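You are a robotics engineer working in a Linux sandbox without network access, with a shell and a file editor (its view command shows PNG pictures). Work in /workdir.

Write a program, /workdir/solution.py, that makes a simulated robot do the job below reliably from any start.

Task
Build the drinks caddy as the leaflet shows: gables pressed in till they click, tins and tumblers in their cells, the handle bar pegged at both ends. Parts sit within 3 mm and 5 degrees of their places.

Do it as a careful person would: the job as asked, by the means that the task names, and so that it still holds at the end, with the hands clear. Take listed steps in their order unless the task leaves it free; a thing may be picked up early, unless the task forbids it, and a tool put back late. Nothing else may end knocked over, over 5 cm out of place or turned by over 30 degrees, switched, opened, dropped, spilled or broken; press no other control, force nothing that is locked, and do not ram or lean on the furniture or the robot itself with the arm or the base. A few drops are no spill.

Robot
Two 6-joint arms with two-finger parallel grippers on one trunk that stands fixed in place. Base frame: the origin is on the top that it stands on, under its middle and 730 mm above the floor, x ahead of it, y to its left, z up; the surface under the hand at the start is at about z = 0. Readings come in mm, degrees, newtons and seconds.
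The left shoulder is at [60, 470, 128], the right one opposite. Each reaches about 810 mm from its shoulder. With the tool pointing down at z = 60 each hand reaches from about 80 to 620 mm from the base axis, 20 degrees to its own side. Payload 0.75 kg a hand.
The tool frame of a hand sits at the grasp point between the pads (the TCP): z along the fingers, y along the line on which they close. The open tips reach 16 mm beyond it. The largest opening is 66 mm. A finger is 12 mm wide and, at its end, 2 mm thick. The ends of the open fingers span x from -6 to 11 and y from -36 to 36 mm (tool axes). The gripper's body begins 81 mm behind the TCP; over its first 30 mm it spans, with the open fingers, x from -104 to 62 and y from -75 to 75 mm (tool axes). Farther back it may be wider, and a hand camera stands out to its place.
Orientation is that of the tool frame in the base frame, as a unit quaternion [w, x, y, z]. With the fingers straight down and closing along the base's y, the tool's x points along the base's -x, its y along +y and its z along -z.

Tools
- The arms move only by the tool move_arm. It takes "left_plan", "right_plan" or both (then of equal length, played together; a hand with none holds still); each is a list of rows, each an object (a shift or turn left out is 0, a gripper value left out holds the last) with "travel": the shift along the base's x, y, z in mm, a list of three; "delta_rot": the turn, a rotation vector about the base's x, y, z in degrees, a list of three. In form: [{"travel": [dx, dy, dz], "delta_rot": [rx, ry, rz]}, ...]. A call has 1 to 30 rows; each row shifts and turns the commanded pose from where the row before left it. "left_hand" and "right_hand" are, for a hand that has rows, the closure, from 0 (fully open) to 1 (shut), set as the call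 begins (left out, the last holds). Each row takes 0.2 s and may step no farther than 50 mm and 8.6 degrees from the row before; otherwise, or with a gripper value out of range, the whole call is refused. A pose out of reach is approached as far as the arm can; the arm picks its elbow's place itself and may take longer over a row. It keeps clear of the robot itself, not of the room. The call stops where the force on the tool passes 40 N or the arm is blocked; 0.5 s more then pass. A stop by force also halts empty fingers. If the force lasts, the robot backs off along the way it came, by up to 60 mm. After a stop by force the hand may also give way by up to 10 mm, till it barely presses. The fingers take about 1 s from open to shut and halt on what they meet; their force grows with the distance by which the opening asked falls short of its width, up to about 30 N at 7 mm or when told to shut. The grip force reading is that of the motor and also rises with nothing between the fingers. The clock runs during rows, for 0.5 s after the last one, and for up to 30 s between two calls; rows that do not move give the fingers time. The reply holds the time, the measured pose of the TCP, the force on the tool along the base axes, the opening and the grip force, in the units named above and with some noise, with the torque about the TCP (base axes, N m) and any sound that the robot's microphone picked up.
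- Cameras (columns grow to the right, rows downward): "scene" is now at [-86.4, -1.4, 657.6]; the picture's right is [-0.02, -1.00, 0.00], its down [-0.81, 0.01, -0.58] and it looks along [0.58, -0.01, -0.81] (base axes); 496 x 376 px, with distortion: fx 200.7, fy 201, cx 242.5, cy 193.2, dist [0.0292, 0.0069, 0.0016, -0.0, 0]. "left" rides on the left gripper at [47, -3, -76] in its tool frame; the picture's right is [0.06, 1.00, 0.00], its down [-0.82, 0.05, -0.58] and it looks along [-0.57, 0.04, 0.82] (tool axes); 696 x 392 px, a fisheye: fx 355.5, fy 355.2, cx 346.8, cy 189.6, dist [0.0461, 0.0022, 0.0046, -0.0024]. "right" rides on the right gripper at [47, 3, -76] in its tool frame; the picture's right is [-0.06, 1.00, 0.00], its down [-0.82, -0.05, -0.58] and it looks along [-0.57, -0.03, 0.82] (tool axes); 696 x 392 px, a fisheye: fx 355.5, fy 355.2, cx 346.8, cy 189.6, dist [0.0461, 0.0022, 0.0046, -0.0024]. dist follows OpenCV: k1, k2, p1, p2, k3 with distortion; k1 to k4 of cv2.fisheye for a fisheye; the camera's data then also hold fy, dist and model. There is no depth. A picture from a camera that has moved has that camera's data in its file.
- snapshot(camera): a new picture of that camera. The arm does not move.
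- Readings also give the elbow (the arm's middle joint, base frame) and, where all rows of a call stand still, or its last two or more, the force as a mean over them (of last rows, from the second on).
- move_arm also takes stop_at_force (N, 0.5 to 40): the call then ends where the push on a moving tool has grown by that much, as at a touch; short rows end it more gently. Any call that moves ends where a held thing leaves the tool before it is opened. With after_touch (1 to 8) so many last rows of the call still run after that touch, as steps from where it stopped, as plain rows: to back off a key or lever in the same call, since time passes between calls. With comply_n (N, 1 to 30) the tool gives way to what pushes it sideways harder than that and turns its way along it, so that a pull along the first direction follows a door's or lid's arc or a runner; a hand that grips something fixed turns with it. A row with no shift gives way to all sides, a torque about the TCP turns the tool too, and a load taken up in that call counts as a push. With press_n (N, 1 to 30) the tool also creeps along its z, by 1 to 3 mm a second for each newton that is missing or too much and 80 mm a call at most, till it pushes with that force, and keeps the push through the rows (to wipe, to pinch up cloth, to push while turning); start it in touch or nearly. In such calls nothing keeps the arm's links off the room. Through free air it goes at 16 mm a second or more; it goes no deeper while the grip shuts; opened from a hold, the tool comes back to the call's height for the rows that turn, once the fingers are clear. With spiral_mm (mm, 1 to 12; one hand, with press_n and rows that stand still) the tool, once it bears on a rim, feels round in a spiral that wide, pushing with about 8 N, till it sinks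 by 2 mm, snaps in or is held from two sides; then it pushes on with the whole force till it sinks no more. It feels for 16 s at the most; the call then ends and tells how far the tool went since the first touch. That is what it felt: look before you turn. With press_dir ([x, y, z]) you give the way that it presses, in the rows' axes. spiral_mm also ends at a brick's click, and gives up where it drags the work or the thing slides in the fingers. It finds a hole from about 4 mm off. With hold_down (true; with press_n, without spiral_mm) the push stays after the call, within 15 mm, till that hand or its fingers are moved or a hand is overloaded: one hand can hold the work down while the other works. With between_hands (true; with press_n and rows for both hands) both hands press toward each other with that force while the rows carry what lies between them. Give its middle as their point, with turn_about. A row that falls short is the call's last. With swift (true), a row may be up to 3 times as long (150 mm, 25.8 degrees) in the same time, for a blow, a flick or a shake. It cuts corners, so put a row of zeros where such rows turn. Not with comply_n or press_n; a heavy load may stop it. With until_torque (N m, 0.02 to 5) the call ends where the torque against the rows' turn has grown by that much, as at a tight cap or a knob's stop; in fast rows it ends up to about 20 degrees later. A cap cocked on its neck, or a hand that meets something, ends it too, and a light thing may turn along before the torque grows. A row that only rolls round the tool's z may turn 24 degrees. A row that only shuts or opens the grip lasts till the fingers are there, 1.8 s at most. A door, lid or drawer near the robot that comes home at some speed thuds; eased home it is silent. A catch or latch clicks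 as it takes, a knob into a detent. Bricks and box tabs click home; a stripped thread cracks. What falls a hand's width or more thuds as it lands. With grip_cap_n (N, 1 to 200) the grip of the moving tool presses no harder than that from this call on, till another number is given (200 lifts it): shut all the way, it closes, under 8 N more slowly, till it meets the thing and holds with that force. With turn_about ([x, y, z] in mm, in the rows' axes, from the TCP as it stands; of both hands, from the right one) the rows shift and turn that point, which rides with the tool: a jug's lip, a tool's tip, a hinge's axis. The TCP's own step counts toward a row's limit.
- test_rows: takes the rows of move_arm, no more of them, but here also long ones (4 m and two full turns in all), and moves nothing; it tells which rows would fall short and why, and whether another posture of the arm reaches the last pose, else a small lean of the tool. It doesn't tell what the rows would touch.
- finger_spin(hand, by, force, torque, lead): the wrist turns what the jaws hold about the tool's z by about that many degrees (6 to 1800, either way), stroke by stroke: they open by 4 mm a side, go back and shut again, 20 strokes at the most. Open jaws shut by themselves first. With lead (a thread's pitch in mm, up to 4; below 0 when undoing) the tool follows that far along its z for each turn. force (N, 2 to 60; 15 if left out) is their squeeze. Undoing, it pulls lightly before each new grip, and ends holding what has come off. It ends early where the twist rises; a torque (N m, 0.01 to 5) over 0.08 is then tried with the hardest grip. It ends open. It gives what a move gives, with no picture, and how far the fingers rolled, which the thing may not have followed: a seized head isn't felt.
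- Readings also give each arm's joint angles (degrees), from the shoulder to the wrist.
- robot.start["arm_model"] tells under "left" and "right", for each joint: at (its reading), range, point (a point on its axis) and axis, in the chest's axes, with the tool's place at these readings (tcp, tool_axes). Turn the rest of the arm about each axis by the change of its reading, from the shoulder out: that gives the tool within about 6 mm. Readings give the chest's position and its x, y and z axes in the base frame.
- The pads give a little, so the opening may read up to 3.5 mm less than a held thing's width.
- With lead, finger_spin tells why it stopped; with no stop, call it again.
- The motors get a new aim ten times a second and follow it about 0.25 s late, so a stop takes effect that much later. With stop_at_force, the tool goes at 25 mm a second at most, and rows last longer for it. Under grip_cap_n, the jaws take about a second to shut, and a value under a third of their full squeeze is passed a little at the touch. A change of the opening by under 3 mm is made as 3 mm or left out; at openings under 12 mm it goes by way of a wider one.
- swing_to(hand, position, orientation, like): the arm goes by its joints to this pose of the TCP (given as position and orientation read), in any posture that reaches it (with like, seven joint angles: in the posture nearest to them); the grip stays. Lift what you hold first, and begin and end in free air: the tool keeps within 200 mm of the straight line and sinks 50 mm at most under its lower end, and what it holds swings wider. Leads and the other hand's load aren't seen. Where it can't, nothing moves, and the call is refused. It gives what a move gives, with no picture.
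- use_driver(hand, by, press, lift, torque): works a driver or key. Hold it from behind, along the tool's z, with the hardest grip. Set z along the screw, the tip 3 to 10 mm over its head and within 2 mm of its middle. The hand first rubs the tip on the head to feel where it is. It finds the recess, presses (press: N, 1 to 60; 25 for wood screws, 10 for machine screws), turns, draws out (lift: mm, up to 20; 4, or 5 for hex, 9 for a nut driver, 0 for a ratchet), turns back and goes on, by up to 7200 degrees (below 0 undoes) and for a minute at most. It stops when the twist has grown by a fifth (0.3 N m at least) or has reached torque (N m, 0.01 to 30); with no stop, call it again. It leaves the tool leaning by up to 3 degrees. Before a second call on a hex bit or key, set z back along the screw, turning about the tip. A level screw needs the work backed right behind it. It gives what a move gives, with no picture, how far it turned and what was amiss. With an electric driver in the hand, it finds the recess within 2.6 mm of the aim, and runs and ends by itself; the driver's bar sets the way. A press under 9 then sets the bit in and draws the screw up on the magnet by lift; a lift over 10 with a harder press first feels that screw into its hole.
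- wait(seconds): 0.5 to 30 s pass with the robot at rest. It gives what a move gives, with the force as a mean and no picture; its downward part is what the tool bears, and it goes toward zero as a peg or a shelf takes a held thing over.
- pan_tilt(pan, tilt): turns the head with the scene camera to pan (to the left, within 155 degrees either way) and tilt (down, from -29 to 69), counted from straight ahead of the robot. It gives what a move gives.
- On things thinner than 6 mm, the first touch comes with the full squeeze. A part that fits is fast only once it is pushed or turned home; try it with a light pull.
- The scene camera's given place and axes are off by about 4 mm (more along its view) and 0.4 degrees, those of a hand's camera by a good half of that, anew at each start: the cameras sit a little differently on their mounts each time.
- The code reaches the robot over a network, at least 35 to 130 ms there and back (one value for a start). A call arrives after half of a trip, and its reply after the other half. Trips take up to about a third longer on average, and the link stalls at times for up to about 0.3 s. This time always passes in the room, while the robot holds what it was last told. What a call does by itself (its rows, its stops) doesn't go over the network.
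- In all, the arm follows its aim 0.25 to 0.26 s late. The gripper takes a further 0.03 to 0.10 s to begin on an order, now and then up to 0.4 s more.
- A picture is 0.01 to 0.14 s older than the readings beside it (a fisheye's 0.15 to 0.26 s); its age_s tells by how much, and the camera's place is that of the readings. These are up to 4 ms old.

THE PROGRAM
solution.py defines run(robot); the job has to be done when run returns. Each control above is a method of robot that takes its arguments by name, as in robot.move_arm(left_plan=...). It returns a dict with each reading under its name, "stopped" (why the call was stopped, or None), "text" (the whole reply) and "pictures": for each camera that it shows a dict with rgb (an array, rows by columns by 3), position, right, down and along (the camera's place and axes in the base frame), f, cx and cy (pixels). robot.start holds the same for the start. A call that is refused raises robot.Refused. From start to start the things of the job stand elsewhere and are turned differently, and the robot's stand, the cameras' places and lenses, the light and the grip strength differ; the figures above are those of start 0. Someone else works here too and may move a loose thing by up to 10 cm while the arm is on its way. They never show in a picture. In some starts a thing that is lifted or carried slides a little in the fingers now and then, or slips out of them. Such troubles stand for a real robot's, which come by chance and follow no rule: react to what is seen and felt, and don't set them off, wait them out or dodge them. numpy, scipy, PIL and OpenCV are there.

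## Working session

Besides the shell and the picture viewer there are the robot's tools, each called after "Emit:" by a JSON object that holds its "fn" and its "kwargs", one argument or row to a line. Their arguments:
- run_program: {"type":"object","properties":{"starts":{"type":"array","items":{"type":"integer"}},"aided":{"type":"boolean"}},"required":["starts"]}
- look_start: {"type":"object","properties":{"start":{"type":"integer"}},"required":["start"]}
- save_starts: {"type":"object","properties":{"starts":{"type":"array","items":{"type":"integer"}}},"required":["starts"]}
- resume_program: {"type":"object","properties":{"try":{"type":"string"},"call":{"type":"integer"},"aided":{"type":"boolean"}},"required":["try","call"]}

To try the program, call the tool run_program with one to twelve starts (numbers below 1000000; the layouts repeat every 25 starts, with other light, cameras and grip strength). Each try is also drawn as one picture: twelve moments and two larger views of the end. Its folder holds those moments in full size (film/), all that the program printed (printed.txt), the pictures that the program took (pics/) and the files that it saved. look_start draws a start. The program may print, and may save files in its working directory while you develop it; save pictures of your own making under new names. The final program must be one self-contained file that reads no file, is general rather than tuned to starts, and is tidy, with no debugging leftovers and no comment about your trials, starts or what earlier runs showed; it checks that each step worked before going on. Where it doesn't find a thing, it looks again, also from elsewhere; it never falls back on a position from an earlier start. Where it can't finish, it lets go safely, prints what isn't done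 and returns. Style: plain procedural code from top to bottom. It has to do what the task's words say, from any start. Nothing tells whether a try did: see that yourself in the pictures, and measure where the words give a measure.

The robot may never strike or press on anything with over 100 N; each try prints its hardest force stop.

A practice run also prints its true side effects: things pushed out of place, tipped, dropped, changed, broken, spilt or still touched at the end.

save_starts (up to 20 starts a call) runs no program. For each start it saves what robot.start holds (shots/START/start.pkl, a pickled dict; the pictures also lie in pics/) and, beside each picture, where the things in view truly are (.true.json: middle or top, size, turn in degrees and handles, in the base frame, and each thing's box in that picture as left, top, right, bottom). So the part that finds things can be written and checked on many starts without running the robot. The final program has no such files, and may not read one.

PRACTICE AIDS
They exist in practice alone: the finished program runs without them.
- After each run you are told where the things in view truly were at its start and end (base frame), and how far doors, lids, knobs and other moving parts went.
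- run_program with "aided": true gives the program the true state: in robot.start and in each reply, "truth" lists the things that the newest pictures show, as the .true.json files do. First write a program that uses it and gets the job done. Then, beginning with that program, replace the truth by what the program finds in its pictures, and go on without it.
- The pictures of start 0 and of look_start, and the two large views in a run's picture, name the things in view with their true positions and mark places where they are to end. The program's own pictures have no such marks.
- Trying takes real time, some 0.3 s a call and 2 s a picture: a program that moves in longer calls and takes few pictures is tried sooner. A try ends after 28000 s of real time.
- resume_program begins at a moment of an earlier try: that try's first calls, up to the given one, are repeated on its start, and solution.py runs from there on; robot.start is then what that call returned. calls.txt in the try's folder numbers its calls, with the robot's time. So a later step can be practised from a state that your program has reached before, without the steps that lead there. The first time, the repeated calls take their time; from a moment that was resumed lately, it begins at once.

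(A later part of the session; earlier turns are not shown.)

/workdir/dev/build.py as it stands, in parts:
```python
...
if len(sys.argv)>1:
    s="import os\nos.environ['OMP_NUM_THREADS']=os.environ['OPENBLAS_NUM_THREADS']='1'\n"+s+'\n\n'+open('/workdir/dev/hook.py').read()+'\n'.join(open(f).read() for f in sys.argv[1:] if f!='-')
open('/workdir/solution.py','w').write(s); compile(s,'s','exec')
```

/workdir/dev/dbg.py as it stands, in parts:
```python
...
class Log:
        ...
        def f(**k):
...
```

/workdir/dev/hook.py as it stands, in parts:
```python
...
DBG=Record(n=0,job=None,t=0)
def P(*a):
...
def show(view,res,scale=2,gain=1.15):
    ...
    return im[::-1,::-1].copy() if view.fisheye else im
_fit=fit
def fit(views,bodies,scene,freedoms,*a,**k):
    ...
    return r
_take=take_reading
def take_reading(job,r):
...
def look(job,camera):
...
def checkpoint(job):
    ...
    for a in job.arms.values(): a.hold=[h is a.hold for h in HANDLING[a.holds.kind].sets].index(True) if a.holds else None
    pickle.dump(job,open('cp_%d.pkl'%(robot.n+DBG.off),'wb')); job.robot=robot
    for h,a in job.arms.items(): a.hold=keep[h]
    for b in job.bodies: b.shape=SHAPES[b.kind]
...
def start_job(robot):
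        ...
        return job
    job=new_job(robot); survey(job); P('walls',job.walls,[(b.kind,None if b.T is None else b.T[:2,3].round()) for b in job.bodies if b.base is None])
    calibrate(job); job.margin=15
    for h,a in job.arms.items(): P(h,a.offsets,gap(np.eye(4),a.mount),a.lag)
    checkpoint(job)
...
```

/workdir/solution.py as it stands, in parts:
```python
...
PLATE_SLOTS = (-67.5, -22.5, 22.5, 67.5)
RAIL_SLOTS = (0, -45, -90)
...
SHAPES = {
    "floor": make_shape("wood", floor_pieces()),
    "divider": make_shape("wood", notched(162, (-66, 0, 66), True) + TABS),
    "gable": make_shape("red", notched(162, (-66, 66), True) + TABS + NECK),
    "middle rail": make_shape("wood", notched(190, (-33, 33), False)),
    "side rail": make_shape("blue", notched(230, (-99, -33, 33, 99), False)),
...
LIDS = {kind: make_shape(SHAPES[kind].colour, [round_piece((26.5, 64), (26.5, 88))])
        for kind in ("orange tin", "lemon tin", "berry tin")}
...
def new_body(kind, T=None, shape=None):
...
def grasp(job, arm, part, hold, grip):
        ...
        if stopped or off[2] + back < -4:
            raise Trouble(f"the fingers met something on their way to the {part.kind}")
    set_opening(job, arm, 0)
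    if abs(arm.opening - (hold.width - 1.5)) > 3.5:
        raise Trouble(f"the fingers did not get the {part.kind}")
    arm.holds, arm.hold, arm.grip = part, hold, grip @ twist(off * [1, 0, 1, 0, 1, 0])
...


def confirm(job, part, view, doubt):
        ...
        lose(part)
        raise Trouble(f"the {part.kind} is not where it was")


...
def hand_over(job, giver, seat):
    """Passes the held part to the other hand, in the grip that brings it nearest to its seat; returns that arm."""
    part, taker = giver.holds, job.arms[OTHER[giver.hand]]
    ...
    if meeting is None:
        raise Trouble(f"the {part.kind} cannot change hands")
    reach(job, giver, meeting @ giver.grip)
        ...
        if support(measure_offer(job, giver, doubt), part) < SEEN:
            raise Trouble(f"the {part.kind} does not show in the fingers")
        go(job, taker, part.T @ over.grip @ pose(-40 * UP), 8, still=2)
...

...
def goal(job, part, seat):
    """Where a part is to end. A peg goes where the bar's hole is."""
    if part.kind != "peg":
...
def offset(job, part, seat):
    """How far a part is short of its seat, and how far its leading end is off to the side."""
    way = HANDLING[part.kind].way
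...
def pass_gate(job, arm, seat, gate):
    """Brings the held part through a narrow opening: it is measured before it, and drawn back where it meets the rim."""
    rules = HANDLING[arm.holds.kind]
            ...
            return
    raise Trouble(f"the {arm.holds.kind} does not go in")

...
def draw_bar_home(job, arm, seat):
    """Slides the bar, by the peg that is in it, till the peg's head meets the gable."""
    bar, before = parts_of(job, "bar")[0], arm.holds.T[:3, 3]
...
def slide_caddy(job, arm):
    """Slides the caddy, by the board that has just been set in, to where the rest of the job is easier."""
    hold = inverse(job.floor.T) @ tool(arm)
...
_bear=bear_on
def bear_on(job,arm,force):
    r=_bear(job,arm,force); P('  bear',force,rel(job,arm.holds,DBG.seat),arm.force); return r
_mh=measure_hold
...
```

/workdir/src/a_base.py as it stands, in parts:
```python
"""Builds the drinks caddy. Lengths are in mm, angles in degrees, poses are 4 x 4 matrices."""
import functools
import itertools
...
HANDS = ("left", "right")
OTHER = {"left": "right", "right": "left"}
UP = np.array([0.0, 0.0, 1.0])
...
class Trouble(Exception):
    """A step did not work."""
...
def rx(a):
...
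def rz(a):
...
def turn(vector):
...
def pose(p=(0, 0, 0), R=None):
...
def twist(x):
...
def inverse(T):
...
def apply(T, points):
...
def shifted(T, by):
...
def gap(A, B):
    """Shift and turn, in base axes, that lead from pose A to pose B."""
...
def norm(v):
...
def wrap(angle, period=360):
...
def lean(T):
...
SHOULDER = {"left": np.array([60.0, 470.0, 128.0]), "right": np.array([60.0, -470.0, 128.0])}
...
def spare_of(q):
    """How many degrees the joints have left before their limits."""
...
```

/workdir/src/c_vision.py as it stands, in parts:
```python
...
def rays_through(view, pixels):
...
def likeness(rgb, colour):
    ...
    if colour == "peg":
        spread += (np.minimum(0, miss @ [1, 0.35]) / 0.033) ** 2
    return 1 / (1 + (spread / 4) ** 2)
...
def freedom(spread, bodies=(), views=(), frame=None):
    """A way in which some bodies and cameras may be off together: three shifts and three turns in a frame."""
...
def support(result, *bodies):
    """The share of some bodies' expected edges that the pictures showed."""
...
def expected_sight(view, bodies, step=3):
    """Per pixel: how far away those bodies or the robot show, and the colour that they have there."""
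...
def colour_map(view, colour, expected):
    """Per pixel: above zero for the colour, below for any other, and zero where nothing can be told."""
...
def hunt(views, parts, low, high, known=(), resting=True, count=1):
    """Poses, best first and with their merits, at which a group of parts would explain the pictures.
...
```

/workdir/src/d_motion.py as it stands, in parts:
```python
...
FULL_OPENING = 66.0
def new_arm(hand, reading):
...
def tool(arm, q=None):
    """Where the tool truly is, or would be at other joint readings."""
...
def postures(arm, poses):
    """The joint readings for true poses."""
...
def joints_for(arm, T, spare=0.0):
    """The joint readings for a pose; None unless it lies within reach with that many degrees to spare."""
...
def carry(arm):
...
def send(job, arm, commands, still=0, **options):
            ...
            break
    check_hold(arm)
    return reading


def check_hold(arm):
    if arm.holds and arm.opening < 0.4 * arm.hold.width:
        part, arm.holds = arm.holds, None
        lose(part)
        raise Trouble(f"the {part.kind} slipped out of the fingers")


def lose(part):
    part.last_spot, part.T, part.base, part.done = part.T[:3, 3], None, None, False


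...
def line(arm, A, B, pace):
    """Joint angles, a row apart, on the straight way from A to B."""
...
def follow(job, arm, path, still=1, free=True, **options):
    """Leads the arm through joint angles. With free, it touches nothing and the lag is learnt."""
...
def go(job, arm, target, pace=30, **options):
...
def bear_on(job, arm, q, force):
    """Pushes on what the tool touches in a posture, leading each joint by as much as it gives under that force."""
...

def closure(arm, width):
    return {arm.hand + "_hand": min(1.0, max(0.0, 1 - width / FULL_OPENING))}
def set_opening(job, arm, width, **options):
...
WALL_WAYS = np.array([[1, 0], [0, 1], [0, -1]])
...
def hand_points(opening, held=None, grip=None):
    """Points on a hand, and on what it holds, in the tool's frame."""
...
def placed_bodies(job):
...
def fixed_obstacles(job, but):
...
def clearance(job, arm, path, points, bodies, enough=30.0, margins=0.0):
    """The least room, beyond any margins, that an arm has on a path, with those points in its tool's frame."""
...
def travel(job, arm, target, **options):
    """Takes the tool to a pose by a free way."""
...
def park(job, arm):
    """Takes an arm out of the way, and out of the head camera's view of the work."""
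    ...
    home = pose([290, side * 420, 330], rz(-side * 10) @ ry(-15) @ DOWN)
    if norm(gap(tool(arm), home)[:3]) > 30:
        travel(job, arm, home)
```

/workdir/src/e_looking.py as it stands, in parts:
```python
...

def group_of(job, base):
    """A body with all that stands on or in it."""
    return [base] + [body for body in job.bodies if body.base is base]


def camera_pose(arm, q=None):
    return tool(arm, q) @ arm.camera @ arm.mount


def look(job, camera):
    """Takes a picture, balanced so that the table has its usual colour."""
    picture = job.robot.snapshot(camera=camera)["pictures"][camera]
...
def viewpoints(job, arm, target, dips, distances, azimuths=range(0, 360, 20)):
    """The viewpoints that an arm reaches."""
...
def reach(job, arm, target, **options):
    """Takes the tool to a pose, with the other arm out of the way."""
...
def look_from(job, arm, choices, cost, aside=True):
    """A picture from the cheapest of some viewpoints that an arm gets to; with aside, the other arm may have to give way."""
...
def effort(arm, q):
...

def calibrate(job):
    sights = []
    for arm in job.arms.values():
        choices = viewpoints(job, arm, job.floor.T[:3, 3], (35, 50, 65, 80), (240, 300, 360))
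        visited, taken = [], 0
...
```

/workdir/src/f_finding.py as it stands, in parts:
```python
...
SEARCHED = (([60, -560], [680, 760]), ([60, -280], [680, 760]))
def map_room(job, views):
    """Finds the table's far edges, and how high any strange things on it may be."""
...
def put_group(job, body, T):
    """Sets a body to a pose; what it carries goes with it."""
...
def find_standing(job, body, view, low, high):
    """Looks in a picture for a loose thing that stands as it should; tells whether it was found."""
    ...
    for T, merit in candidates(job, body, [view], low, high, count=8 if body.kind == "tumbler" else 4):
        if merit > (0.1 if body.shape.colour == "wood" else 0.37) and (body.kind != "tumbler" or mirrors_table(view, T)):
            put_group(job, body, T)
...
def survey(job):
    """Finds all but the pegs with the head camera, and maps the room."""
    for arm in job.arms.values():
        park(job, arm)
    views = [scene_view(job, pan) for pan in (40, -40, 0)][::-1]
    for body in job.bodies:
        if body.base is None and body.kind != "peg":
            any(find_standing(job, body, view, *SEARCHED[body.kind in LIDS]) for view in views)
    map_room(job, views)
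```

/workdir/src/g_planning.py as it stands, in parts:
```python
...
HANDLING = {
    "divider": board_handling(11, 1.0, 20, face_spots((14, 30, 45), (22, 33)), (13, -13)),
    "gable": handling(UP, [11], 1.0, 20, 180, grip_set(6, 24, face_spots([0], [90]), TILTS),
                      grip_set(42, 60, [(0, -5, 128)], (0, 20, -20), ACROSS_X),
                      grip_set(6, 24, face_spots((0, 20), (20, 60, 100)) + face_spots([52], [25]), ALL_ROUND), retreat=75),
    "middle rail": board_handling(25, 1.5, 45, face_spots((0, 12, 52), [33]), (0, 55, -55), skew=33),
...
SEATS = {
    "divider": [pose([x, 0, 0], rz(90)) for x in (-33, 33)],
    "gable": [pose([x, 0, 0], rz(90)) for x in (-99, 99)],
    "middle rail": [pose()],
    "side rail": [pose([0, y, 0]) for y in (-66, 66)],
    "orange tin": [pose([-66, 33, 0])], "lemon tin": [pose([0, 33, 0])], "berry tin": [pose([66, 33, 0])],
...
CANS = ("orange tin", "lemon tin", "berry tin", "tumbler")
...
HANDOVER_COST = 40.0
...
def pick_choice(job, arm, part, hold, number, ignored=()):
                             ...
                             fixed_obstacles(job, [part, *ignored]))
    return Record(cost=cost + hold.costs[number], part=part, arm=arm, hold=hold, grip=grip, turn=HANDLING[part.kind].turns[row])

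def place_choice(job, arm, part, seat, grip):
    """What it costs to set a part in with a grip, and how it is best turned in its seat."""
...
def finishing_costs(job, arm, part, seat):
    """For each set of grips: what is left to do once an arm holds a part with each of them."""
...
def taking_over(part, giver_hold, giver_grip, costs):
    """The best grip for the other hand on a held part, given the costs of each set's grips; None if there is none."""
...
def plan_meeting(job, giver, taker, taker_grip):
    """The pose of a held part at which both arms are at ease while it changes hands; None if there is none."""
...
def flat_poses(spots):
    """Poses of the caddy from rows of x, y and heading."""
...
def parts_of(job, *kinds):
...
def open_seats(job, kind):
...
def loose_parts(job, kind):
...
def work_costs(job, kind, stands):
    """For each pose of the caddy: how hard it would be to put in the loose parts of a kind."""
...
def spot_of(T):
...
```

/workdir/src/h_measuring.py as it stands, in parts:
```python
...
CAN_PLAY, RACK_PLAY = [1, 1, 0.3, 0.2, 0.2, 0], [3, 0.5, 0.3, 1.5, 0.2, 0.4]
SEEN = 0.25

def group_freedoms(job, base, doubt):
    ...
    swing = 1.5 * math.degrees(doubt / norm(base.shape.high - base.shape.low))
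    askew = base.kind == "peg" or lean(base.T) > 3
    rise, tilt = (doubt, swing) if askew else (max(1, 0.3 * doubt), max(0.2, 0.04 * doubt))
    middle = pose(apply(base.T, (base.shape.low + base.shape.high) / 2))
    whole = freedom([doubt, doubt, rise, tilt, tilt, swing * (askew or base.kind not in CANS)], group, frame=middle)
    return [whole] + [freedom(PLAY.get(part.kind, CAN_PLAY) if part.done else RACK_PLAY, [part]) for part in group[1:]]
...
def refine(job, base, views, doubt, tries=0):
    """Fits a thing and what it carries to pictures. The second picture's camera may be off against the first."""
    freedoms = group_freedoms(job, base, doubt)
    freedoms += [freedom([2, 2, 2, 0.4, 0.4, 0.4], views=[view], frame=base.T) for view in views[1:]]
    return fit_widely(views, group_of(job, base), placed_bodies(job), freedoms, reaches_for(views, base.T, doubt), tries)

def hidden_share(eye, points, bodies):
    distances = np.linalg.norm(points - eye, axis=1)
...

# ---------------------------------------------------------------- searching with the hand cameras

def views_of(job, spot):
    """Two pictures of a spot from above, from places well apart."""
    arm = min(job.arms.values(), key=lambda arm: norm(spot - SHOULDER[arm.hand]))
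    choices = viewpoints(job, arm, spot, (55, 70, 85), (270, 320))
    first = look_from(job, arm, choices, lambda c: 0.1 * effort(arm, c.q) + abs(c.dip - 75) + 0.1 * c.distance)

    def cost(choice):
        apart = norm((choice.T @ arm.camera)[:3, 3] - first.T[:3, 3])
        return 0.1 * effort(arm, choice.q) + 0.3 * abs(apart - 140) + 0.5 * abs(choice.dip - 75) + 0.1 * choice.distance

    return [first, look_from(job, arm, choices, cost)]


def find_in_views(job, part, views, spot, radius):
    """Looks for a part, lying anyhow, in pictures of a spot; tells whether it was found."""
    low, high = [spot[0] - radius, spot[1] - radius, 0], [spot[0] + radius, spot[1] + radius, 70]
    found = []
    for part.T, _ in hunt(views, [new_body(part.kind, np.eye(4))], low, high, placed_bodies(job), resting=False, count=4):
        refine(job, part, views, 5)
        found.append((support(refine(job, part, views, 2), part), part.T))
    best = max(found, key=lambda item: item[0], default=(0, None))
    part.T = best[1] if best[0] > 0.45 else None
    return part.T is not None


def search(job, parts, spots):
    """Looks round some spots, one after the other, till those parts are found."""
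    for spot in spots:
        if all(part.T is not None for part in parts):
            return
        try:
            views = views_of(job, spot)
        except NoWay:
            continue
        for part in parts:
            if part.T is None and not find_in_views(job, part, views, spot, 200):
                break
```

View /workdir/v/pg.png

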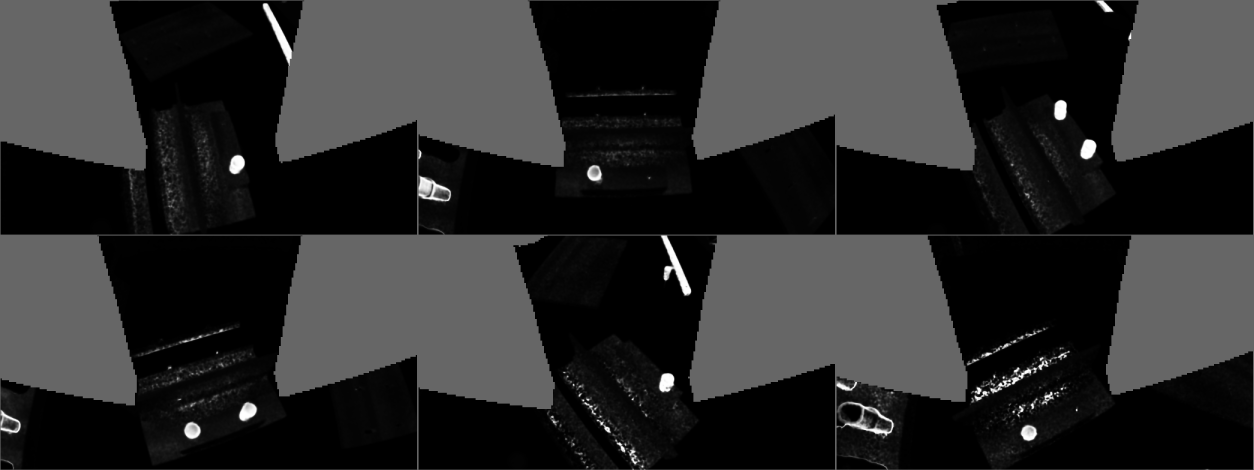

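```bash
cd /workdir && python - <<'EOF'
def sub(f,a,b,n=1):
    s=open('src/'+f).read(); assert s.count(a)>=1,(f,a); open('src/'+f,'w').write(s.replace(a,b) if n==0 else s.replace(a,b,n))
sub('c_vision.py','''spread += (np.minimum(0, miss @ [1, 0.35]) / 0.033) ** 2''','''spread += (np.minimum(0, miss @ [1, 0.35]) / 0.033) ** 2 + (30 / (rgb[..., 1] + 1)) ** 4''')
sub('d_motion.py','''        lose(part)
        raise''','''        lose(job, part)
        raise''')
sub('d_motion.py','''def lose(part):
    part.last_spot, part.T, part.base, part.done = part.T[:3, 3], None, None, False
''','''def group_of(job, base):
    """A body with all that stands on or in it."""
    return [base] + [body for body in job.bodies if body.base is base]


def lose(job, body):
    """Forgets where a thing is, with all that it carries."""
    body.last_seen, body.base, body.done = body.T, None, False
    for part in group_of(job, body):
        part.T = None
''')
sub('d_motion.py','''    check_hold(arm)
    return reading


def check_hold(arm):''','''    check_hold(job, arm)
    return reading


def check_hold(job, arm):''')
sub('e_looking.py','''def group_of(job, base):
    """A body with all that stands on or in it."""
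    return [base] + [body for body in job.bodies if body.base is base]


''','')
sub('d_motion.py','''def closure(arm, width):''','''def back_off(job, arm, distance):
    """Draws the tool back along its fingers, or as far as the arm can."""
    for share in (1, 0.8, 0.6, 0.4):
        target = tool(arm) @ pose(-share * distance * UP)
        if joints_for(arm, target, 1) is not None:
            return go(job, arm, target, 10, free=False, still=2)


def closure(arm, width):''')
sub('d_motion.py','''    if norm(gap(tool(arm), home)[:3]) > 30:
        travel(job, arm, home)''','''    if norm(gap(tool(arm), home)[:3]) > 30:
        with contextlib.suppress(NoWay):
            travel(job, arm, home)''')
sub('a_base.py','import functools','import contextlib\nimport functools')
# head camera shift
sub('e_looking.py','''def calibrate(job):
    sights = []
''','''def calibrate(job):
    """Calibrates both arms; what the head camera has found is then moved as the floor's place was."""
    sights, surveyed = [], job.floor.T
''')
sub('e_looking.py','''        park(job, arm)
''','''        park(job, arm)
    job.head_error = pose(gap(surveyed, job.floor.T)[:3]) @ job.head_error
    for body in placed_bodies(job):
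        if body is not job.floor:
            body.T = shifted(body.T, gap(surveyed, job.floor.T)[:3])
''')
sub('f_finding.py','''        if merit > (0.1''','''        if body is job.floor and body.last_seen is not None and norm(gap(T, body.last_seen)[3:]) > 90:
            T = T @ pose(R=rz(180))
        if merit > (0.1''')
sub('f_finding.py','''    """Finds all but the pegs with the head camera, and maps the room."""''','''    """Looks with the head camera for what stands on the table and is not yet known; returns the pictures."""''')
sub('f_finding.py','''        if body.base is None and body.kind != "peg":
            any(find_standing(job, body, view, *SEARCHED[body.kind in LIDS]) for view in views)
    map_room(job, views)''','''        if body.T is None and body.base is None and body.kind != "peg":
            any(find_standing(job, body, view, *SEARCHED[body.kind in LIDS]) for view in views)
    return views''')
sub('g_planning.py','''    return Record(cost=cost + hold.costs[number], part=part''','''    cost += 25 * sum(plan.part is part and plan.arm is arm and (plan.grip == grip).all() for plan in job.failed_picks)
    return Record(cost=cost + hold.costs[number], part=part''')
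s=open('src/h_measuring.py').read()
s=s[:s.index('# ---------------------------------------------------------------- searching with the hand cameras')]
s+='''# ---------------------------------------------------------------- searching with the hand cameras

SEARCH_PATTERN = [np.zeros(3)] + [rz(angle)[:, 0] * radius for radius, angles in (
    (130, (0, 120, 240, 60, 180, 300)), (250, range(0, 360, 30))) for angle in angles]


def rest_poses(part):
    """The ways in which a part comes to rest on the table; a peg also rests in its rack."""
    turns = [np.eye(3), rx(86.7 if part.kind == "tumbler" else 90)] + [rx(180)] * HANDLING[part.kind].round
    poses = [pose(-(part.shape.corners @ R[2]).min() * UP, R) for R in turns]
    return poses + ([shifted(poses[0], 14 * UP), shifted(poses[1], 10 * UP)] if part.kind == "peg" else [])


def patches(job, view, part):
    """Spots on the table where a picture shows a patch that may be the part, and that nothing known explains."""
    image = colour_map(view, part.shape.colour, expected_sight(view, placed_bodies(job)))
    mask = ndimage.binary_opening(image > 0.1, iterations=1 + 2 * view.fisheye)
    _, _, stats, middles = cv2.connectedComponentsWithStats(np.uint8(mask))
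    rays = rays_through(view, middles)
    distances = (25 - view.T[2, 3]) / np.minimum(rays[:, 2], -0.2)
    spots = view.T[:3, 3] + rays * distances[:, None]
    sizes = stats[:, cv2.CC_STAT_AREA] * (distances / view.focus[0]) ** 2 / np.sort(part.shape.high - part.shape.low)[1:].prod()
    on_table = (spots[:, 0] > 0) & (spots[:, :2] @ WALL_WAYS.T < job.walls).all(1) & (rays[:, 2] < -0.3)
    return list(spots[1:][(on_table & (sizes > 0.08) & (sizes < 2))[1:]])


def look_down(job, spot, distances, away_from=None):
    """A picture of a spot from above; if another is given, from a place well apart from that one's."""
    free = [arm for arm in job.arms.values() if not arm.holds]
    arm = job.arms[away_from.camera] if away_from else min(free, key=lambda arm: norm(spot - SHOULDER[arm.hand]))

    def cost(choice):
        apart = norm((choice.T @ arm.camera)[:3, 3] - away_from.T[:3, 3]) if away_from else 160
        return 0.1 * effort(arm, choice.q) + 0.3 * abs(apart - 160) + 0.5 * abs(choice.dip - 70)

    return look_from(job, arm, viewpoints(job, arm, spot, (45, 58, 70, 85), distances), cost)


def find_in_views(job, part, views, spot):
    """Looks for a part, lying anyhow, in pictures of a spot; tells whether it was found."""
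    radius = 25 + norm(part.shape.high - part.shape.low) / 2
    low, high = [*(spot[:2] - radius), 0], [*(spot[:2] + radius), 20 + radius]
    known, found = placed_bodies(job), []
    guesses = [T @ rest for rest in rest_poses(part) for T, _ in hunt(views, [new_body(part.kind, rest)], low, high, known)]
    askew = [T for T, _ in hunt(views, [new_body(part.kind, np.eye(4))], low, high, known, resting=False, count=3)]
    for number, part.T in enumerate(guesses + askew):
        refine(job, part, views, 4)
        found.append((support(refine(job, part, views, 2), part) + 0.08 * (number < len(guesses)), part.T))
    best = max(found, key=lambda item: item[0], default=(0, None))
    part.T = best[1] if best[0] > 0.5 else None
    return part.T is not None


def search(job, parts, middle, looks, views=()):
    """Looks round a spot, ever farther out, and closely at each patch that may be one of some like parts."""
    def pictures():
        yield from views
        for step in SEARCH_PATTERN[:looks]:
            with contextlib.suppress(NoWay):
                yield look_down(job, (middle + step) * [1, 1, 0] + 20 * UP, (300, 360))

    missing, checked = [part for part in parts if part.T is None], []
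    for view in pictures() if missing else ():
        for spot in sorted(patches(job, view, missing[0]), key=lambda spot: norm(spot - middle))[:4]:
            if all(norm(spot - other) > 25 for other in checked) and norm(spot - middle) < 150 + 15 * looks:
                checked.append(spot)
                with contextlib.suppress(NoWay):
                    first = look_down(job, spot, (210, 260) if missing[0].kind == "peg" else (300, 350))
                    if find_in_views(job, missing[0], [first, look_down(job, spot, (210, 260, 310), first)], spot):
                        checked[-1] = missing.pop(0).T[:3, 3]
            if not missing:
                return
'''
open('src/h_measuring.py','w').write(s)
sub('h_measuring.py','''    askew = base.kind == "peg" or lean(base.T) > 3
    rise, tilt = (doubt, swing) if askew else (max(1, 0.3 * doubt), max(0.2, 0.04 * doubt))
''','''    rise, tilt = max(1, 0.3 * doubt), 2 if base.kind == "peg" else max(0.2, 0.04 * doubt)
    if abs(wrap(lean(base.T), 90)) > 8:
        rise, tilt = doubt, swing
''')
sub('h_measuring.py','''swing * (askew or base.kind not in CANS)]''','''swing * (lean(base.T) > 8 or base.kind not in CANS)]''')
sub('h_measuring.py','''    freedoms = group_freedoms(job, base, doubt)
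    freedoms += [freedom([2, 2''','''    views = [Record(**dict(vars(view), screens=[Record(**vars(screen)) for screen in view.screens])) for view in views]
    freedoms = group_freedoms(job, base, doubt)
    freedoms += [freedom([2, 2''')
sub('h_measuring.py','''def hidden_share(''','''def note_seat(part):
    part.seat = inverse(part.base.T) @ part.T


def confirm(job, part, views, doubt):
    """Fits a thing to pictures. If it is not where it was, it is looked for round there, and the step ends."""
    base = part.base or part
    before = base.T
    if support(refine(job, base, views, doubt, tries=10), part) > FOUND:
        return note_seat(part) if part.base else None
    put_group(job, base, before)
    lose(job, base)
    if find_standing(job, base, views[0], before[:3, 3] - 220, before[:3, 3] + 220) or not part.base:
        if part.T is None or support(refine(job, base, views[:1], 2), part) > FOUND:
            raise Trouble(f"the {part.kind} is not where it was")
    put_group(job, base, before if base.T is None else base.T)
    lose(job, part)
    raise Trouble(f"the {part.kind} is gone from its place")


def hidden_share(''')
sub('h_measuring.py','SEEN = 0.25','SEEN, FOUND = 0.25, 0.35')
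EOF
cat > src/i_handling.py <<'EOF'


# ---------------------------------------------------------------- taking and handing over

def grasp(job, arm, part, hold, grip):
    """Goes the last stretch to a part and shuts the fingers on it; where that fails, they open and draw back."""
    set_opening(job, arm, hold.opening)
    target = part.T @ grip
    for back, pace in ((24, 12), (8, 8), (0, 4)):
        stopped = go(job, arm, target @ pose(-back * UP), pace)["stopped"]
        off = gap(np.eye(4), inverse(target) @ tool(arm))
        if stopped or off[2] + back < -4:
            back_off(job, arm, 50 - back)
            raise Trouble(f"the fingers met something on their way to the {part.kind}")
    set_opening(job, arm, 0)
    if abs(arm.opening - (hold.width - 1.5)) > 3.5:
        set_opening(job, arm, hold.opening)
        back_off(job, arm, 50)
        raise Trouble(f"the fingers did not get the {part.kind}")
    arm.holds, arm.hold, arm.grip = part, hold, grip @ twist(off * [1, 0, 1, 0, 1, 0])
    part.base, part.done = None, False


def take(job, plan):
    """Looks at a part from the side and from before the grasp, grasps it and lifts it."""
    arm, part, planned = plan.arm, plan.part, plan.part.T
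    first = inspect(job, arm, part, postures(arm, part.T @ plan.turn @ plan.grip))
    confirm(job, part, [first], 8)
    if norm(gap(planned, part.T)[:3]) > 15:
        raise Trouble(f"the {part.kind} is not where it was")
    job.failed_picks.append(plan)
    reach(job, arm, part.T @ plan.turn @ plan.grip @ pose(-50 * UP))
    confirm(job, part, [look(job, arm.hand)] + [first] * (part.kind == "peg"), 2)
    grasp(job, arm, part, plan.hold, plan.turn @ plan.grip)
    arm.grip = inverse(plan.turn) @ arm.grip
    job.failed_picks.clear()
    go(job, arm, shifted(tool(arm), 45 * UP), 10, free=False)


def let_go(job, arm):
    part, arm.holds = arm.holds, None
    set_opening(job, arm, arm.opening + 7)
    back_off(job, arm, HANDLING[part.kind].retreat)


def hand_over(job, giver, seat):
    """Passes the held part to the other hand, in the grip that brings it nearest to its seat; returns that arm."""
    part, taker = giver.holds, job.arms[OTHER[giver.hand]]
    over = taking_over(part, giver.hold, giver.grip, finishing_costs(job, taker, part, seat))
    meeting = plan_meeting(job, giver, taker, over.turn @ over.grip) if over else None
    if meeting is None:
        raise Trouble(f"the {part.kind} cannot change hands")
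    reach(job, giver, meeting @ giver.grip)
    giver.grip = inverse(over.turn) @ giver.grip
    carry(giver)
    travel(job, taker, part.T @ over.grip @ pose(-50 * UP), **closure(taker, FULL_OPENING))
    for doubt in (4, 1.5):
        if support(measure_offer(job, giver, doubt), part) < SEEN:
            raise Trouble(f"the {part.kind} does not show in the fingers")
        go(job, taker, part.T @ over.grip @ pose(-40 * UP), 8, still=2)
    grasp(job, taker, part, over.hold, over.grip)
    let_go(job, giver)
    return taker


# ---------------------------------------------------------------- setting in

BAR_SHORT = 3.0


def goal(job, part, seat):
    """Where a part is to end. A peg goes where the bar's hole is."""
    if part.kind != "peg":
        return job.floor.T @ seat
    bar = apply(inverse(job.floor.T), parts_of(job, "bar")[0].T[:3, 3])
    return job.floor.T @ pose(bar * [1, 0, 0]) @ seat


def offset(job, part, seat):
    """How far a part is short of its seat, and how far its leading end is off to the side."""
    way = HANDLING[part.kind].way
    T = inverse(goal(job, part, seat)) @ part.T
    end = -way * (-part.shape.corners @ way).max()
    off = apply(T, end) - end
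    return off @ way, norm(off - (off @ way) * way)


def advance(job, arm, seat, short, pace, free=False):
    """Leads the held part along its way till it is that far short of its seat; tells by how much it stays behind."""
    part = arm.holds
    go(job, arm, goal(job, part, seat) @ pose(short * HANDLING[part.kind].way) @ arm.grip, pace, free=free)
    return offset(job, part, seat)[0] - short


def arrive(job, arm, seat):
    """Brings the held part before its seat, and measures it and the caddy there."""
    part, rules, caddy, grip = arm.holds, HANDLING[arm.holds.kind], job.floor.T, arm.grip
    reach(job, arm, goal(job, part, seat) @ rules.arrival @ grip)
    watched = watch(job, arm, apply(caddy @ seat, rules.gates[-1] * rules.way))
    result = measure_hold(job, arm, 4, watched)
    if support(result, *group_of(job, job.floor)) < FOUND:
        arm.grip = grip
        put_group(job, job.floor, caddy)
        lose(job, job.floor)
        raise Trouble("the caddy is not where it was")
    if support(result, part) < FOUND and support(measure_hold(job, arm, 9, watched), part) < SEEN:
        arm.grip = grip
        raise Trouble(f"the {part.kind} does not show in the fingers")
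    if norm(gap(grip, arm.grip)) > 6:
        raise Trouble(f"the {part.kind} has slid in the fingers")


def pass_gate(job, arm, seat, gate):
    """Brings the held part through a narrow opening: it is measured before it, and drawn back where it meets the rim."""
    rules = HANDLING[arm.holds.kind]
    free, across = gate == rules.gates[0], np.cross(rules.way, [0, 1, 0])
    for attempt in range(7):
        advance(job, arm, seat, gate + 8, 8, free and not attempt)
        measure_hold(job, arm, 1.5)
        aimed = seat @ pose((attempt > 2) * turn(90 * attempt * rules.way) @ across)
        for beyond in (4.5, 2, 5, 2, 5, 2):
            advance(job, arm, aimed, gate + beyond, 3, free)
            if beyond == 2 and offset(job, arm.holds, aimed)[1] < rules.slack:
                break
        if advance(job, arm, aimed, gate - 6, 3) < 3.5:
            return
    raise Trouble(f"the {arm.holds.kind} does not go in")


def press_down(job, arm, most):
    """Pushes the held part down ever harder, up to a force or till it clicks, and eases off."""
    clicks, q = job.clicks, postures(arm, shifted(tool(arm), -UP))
    for force in range(5, most + 1, 5):
        if bear_on(job, arm, q, -force * UP)["stopped"] or job.clicks > clicks:
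            break
    bear_on(job, arm, arm.q, 0 * UP)


def bring_home(job, arm, seat):
    """Leads the held part the last stretch, and measures that it has got there. A gable has to click."""
    part, clicks = arm.holds, job.clicks
    end = BAR_SHORT if part.kind == "bar" else 0
    for attempt in range(4):
        if part.kind in CANS:
            advance(job, arm, seat, 7, 8, free=True)
            measure_hold(job, arm, 1.5)
            advance(job, arm, seat, 3, 3, free=True)
        advance(job, arm, seat, end or -1.5, 4)
        if part.kind == "gable" and job.clicks == clicks:
            press_down(job, arm, 30)
        elif attempt and part.kind != "bar" and offset(job, part, seat)[0] > 1.2:
            press_down(job, arm, 10)
        measure_hold(job, arm, 1.5)
        short, aside = offset(job, part, seat)
        if job.clicks > clicks if part.kind == "gable" else max(abs(short - end), aside) < 1.6 + 0.3 * attempt:
            return
        advance(job, arm, seat, end + 5, 4)
    raise Trouble(f"the {part.kind} does not go home")


def set_in(job, arm, seat):
    """Leads the held part into its seat; where it does not go in, it is drawn out again."""
    rules = HANDLING[arm.holds.kind]
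    arrive(job, arm, seat)
    try:
        advance(job, arm, seat, rules.gates[0] + rules.hover - 4, 12, free=True)
        for gate in rules.gates:
            pass_gate(job, arm, seat, gate)
        bring_home(job, arm, seat)
    except Trouble:
        if arm.holds:
            advance(job, arm, seat, rules.gates[0] + rules.hover, 8)
        raise


def draw_bar_home(job, arm, seat):
    """Slides the bar, by the peg that is in it, till the peg's head meets the gable."""
    bar, before = parts_of(job, "bar")[0], arm.holds.T[:3, 3]
    inward = -np.sign(seat[0, 3]) * job.floor.T[:3, 0]
    go(job, arm, shifted(job.floor.T @ seat @ arm.grip, inward), 2, free=False)
    bar.T = shifted(bar.T, (arm.holds.T[:3, 3] - before) @ inward * inward)
    note_seat(bar)


def slide_caddy(job, arm):
    """Slides the caddy, by the board that has just been set in, to where the rest of the job is easier."""
    hold = inverse(job.floor.T) @ tool(arm)
    bodies, points = fixed_obstacles(job, group_of(job, job.floor)), hand_points(arm.opening)
    for way in better_stands(job):
        stops = [tool(arm)] + [shifted(T, (job.floor.T[2, 3] - T[2, 3] - 2) * UP) @ hold for T in flat_poses(way[[7, 15]])]
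        try:
            path = [q for A, B in zip(stops, stops[1:]) for q in line(arm, A, B, 8)]
        except NoWay:
            continue
        if spare_of(np.array(path)).min() > 4 and clearance(job, arm, path[::2], points, bodies) > 5:
            park(job, job.arms[OTHER[arm.hand]])
            follow(job, arm, path, still=2, free=False)
            put_group(job, job.floor, tool(arm) @ inverse(hold))
            return True
    return False
EOF
cat > src/k_job.py <<'EOF'


# ---------------------------------------------------------------- the job

MOST_TROUBLES = 8


def new_job(robot):
    job = Record(robot=robot, arms={hand: new_arm(hand, robot.start) for hand in HANDS}, bodies=[], margin=30.0,
                 gains={camera: [] for camera in HANDS + ("scene",)}, head_error=np.eye(4), slid=False, clicks=0,
                 calibration=np.zeros(39), seats=dict(SEATS), failed_picks=[],
                 heights=np.zeros((110, 180)), walls=np.array([700.0, 570, 900]))

    def add(kind, base=None, seat=None):
        job.bodies.append(Record(kind=kind, shape=SHAPES[kind], T=None, base=base, seat=seat, done=False, last_seen=None))
        return job.bodies[-1]

    job.floor = add("floor")
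    job.racks = [add("plate rack"), add("rail rack")]
    for kind, y in zip(("divider", "divider", "gable", "gable"), PLATE_SLOTS):
        add(kind, job.racks[0], pose([0, y, 21]))
    for kind, y in zip(("middle rail", "side rail", "side rail"), RAIL_SLOTS):
        add(kind, job.racks[1], pose([0, y, 10]))
    for kind in ("bar", "orange tin", "lemon tin", "berry tin", "tumbler", "tumbler", "tumbler", "peg", "peg"):
        add(kind)
    return job


def search_pegs(job, looks):
    pegs = parts_of(job, "peg")
    last = [peg.last_seen[:3, 3] for peg in pegs if peg.T is None and peg.last_seen is not None]
    search(job, pegs, last[0] if last else apply(job.racks[1].T, [0, 50, 0]), looks)


def prepare(job):
    """Finds the parts, maps the room and calibrates the arms."""
    for _ in range(3):
        views = survey(job)
        if all(body.T is not None for body in [job.floor] + job.racks):
            break
    else:
        raise Trouble("the caddy's floor or a rack of its parts is not to be seen")
    map_room(job, views)
    calibrate(job)
    job.margin = 15
    search_pegs(job, 4)


def find_missing(job, kind):
    """Looks for the caddy if it is lost, and for the missing parts of a kind if none is at hand."""
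    missing = [] if loose_parts(job, kind) else [part for part in parts_of(job, kind) if part.T is None]
    views = survey(job) if job.floor.T is None or missing and kind != "peg" else []
    if job.floor.T is None:
        raise Trouble("the caddy is not to be seen")
    if missing and kind == "peg":
        search_pegs(job, len(SEARCH_PATTERN))
    elif missing and not loose_parts(job, kind):
        last = job.floor.T if missing[0].last_seen is None else missing[0].last_seen
        search(job, missing[:1], last[:3, 3], len(SEARCH_PATTERN), views)
    if not loose_parts(job, kind):
        raise Trouble(f"no {kind} is to be found")


def choose_tin_side(job):
    """The empty caddy is the same both ways round; the tins get the row that is easier to reach."""
    stands = np.array([job.floor.T, job.floor.T @ pose(R=rz(180))])
    if np.argmin(sum(work_costs(job, kind, stands) for kind in CANS)):
        job.seats.update({kind: [pose(-seat[:3, 3]) for seat in job.seats[kind]] for kind in CANS})


def put_in(job, kind):
    """Puts one more part of a kind into the caddy, beginning with the one in hand if there is one."""
    find_missing(job, kind)
    if not any(arm.holds for arm in job.arms.values()):
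        if kind in CANS and not any(can.done for can in parts_of(job, *CANS)):
            choose_tin_side(job)
        job.plan = next_transfer(job, kind)
        if job.plan is None:
            raise Trouble(f"no arm can get at the {kind}")
        take(job, job.plan)
    part, seat = job.plan.part, job.plan.seat
    arm = next(arm for arm in job.arms.values() if arm.holds)
    for _ in range(4):
        place = place_choice(job, arm, part, seat, arm.grip)
        if arm.hold is HANDLING[kind].sets[0] and place.cost < 2 * HANDOVER_COST:
            break
        arm = hand_over(job, arm, seat)
    else:
        raise Trouble(f"no arm can take the {kind} to its place")
    set_in(job, arm, seat @ place.turn)
    if kind == "peg" and len(open_seats(job, kind)) > 1:
        draw_bar_home(job, arm, seat @ place.turn)
    part.done, part.base, part.seat = True, job.floor, goal(job, part, seat) if kind == "peg" else job.floor.T @ seat
    part.seat = inverse(job.floor.T) @ (part.T if kind == "bar" else part.seat)
    if kind == "divider" and not job.slid:
        job.slid = slide_caddy(job, arm)
    let_go(job, arm)
    confirm(job, job.floor, [look(job, arm.hand)], 3)


def build(job):
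    """Puts the parts in, in the leaflet's order. After a trouble it goes on from where things are."""
    troubles = 0
    while kinds := [kind for kind in SEATS if open_seats(job, kind)]:
        try:
            put_in(job, kinds[0])
            troubles = 0
        except Trouble as trouble:
            troubles += 1
            if troubles > MOST_TROUBLES:
                raise
            print(f"Trying again: {trouble}.")


def run(robot):
    job = new_job(robot)
    try:
        prepare(job)
        build(job)
        print("The caddy is built.")
    except Trouble as trouble:
        print(f"Giving up: {trouble}.")
    for arm in job.arms.values():
        park(job, arm)
EOF
python - <<'EOF'
s=open('/workdir/dev/hook.py').read()
a=s.index("    job=new_job(robot); survey(job)"); b=s.index("    for h,a in job.arms.items(): P(h,a.offsets")
s=s[:a]+"    job=new_job(robot); prepare(job); P('walls',job.walls,[(b.kind[:6],None if b.T is None else b.T[:3,3].round()) for b in job.bodies if b.base is None])\n"+s[b:]
s=s.replace("def bear_on(job,arm,force):\n    r=_bear(job,arm,force)","def bear_on(job,arm,q,force):\n    r=_bear(job,arm,q,force)")
a=s.index("_fit=fit"); b=s.index("_take=take_reading")
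s=s[:a]+'''def logged(f):
    def g(views,bodies,scene,freedoms,*a,**k):
        DBG.depth+=1
        try: r=f(views,bodies,scene,freedoms,*a,**k)
        finally: DBG.depth-=1
        fr=sys._getframe(1); who=fr.f_code.co_name
        if who=='refine': who=fr.f_back.f_code.co_name
        if DBG.depth or who in('find_standing','find_in_views'): return r
        DBG.n+=1; os.makedirs('fits',exist_ok=True)
        for i,v in enumerate(views): cv2.imwrite('fits/%03d_%d_%s.jpg'%(DBG.n,i,who),show(v,r)[...,::-1],[cv2.IMWRITE_JPEG_QUALITY,80])
        P('fit',DBG.n,who,' '.join('%s:%d'%(b.kind[:2],100*support(r,b)) for b in bodies),'err %.1f'%np.abs(r.errors).max(),'firm %.2f'%getattr(r,'firmness',0))
        return r
    return g
DBG.depth=0; fit=logged(fit); fit_widely=logged(fit_widely)
_fiv=find_in_views
def find_in_views(job,part,views,spot):
    r=_fiv(job,part,views,spot); P('patch',spot.round(),part.kind,r and (part.T[:3,3].round(),part.T[:3,2].round(2)))
    if r: T=part.T; refine(job,part,views,0.5); part.T=T
    else:
        DBG.n+=1
        for i,v in enumerate(views): cv2.imwrite('fits/%03d_%d_miss.jpg'%(DBG.n,i),show(v,Record(marks=[]))[...,::-1])
    return r
_put=put_in
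def put_in(job,kind):
    P('====',kind)
    try: _put(job,kind)
    except Trouble as t:
        P('TROUBLE',kind,t,[f.name for f in traceback.extract_tb(t.__traceback__)][2:6]); checkpoint(job); raise
    P('after',[(b.kind[:3],(inverse(job.floor.T@b.seat)@b.T)[:3,3].round(1)) for b in job.bodies if b.done and b.kind==kind],spot_of(job.floor.T).round()); checkpoint(job)
_ho=hand_over
def hand_over(job,giver,seat):
    P('handover from',giver.hand); return _ho(job,giver,seat)
'''+s[b:]
s=s.replace("    pickle.dump(job,open(","    fp=job.failed_picks; job.failed_picks=[]; pl=getattr(job,'plan',None); job.plan=pl and Record(part=pl.part,seat=pl.seat)\n    pickle.dump(job,open(").replace("job.robot=robot\n","job.robot=robot; job.failed_picks=fp; job.plan=pl\n")
open('/workdir/dev/hook.py','w').write(s)
open('/workdir/dev/x5.py','w').write('''MOST_TROUBLES=3
def print(*a): pass
def run(robot):
  try:
    job=start_job(robot); build(job); P('BUILT')
    for a in job.arms.values(): park(job,a)
  except Exception: P(traceback.format_exc())
  P('cpu',time.process_time())
''')
EOF
python dev/build.py dev/x5.py && python -m pyflakes solution.py 2>/dev/null | head
```

```text
(no output)
```

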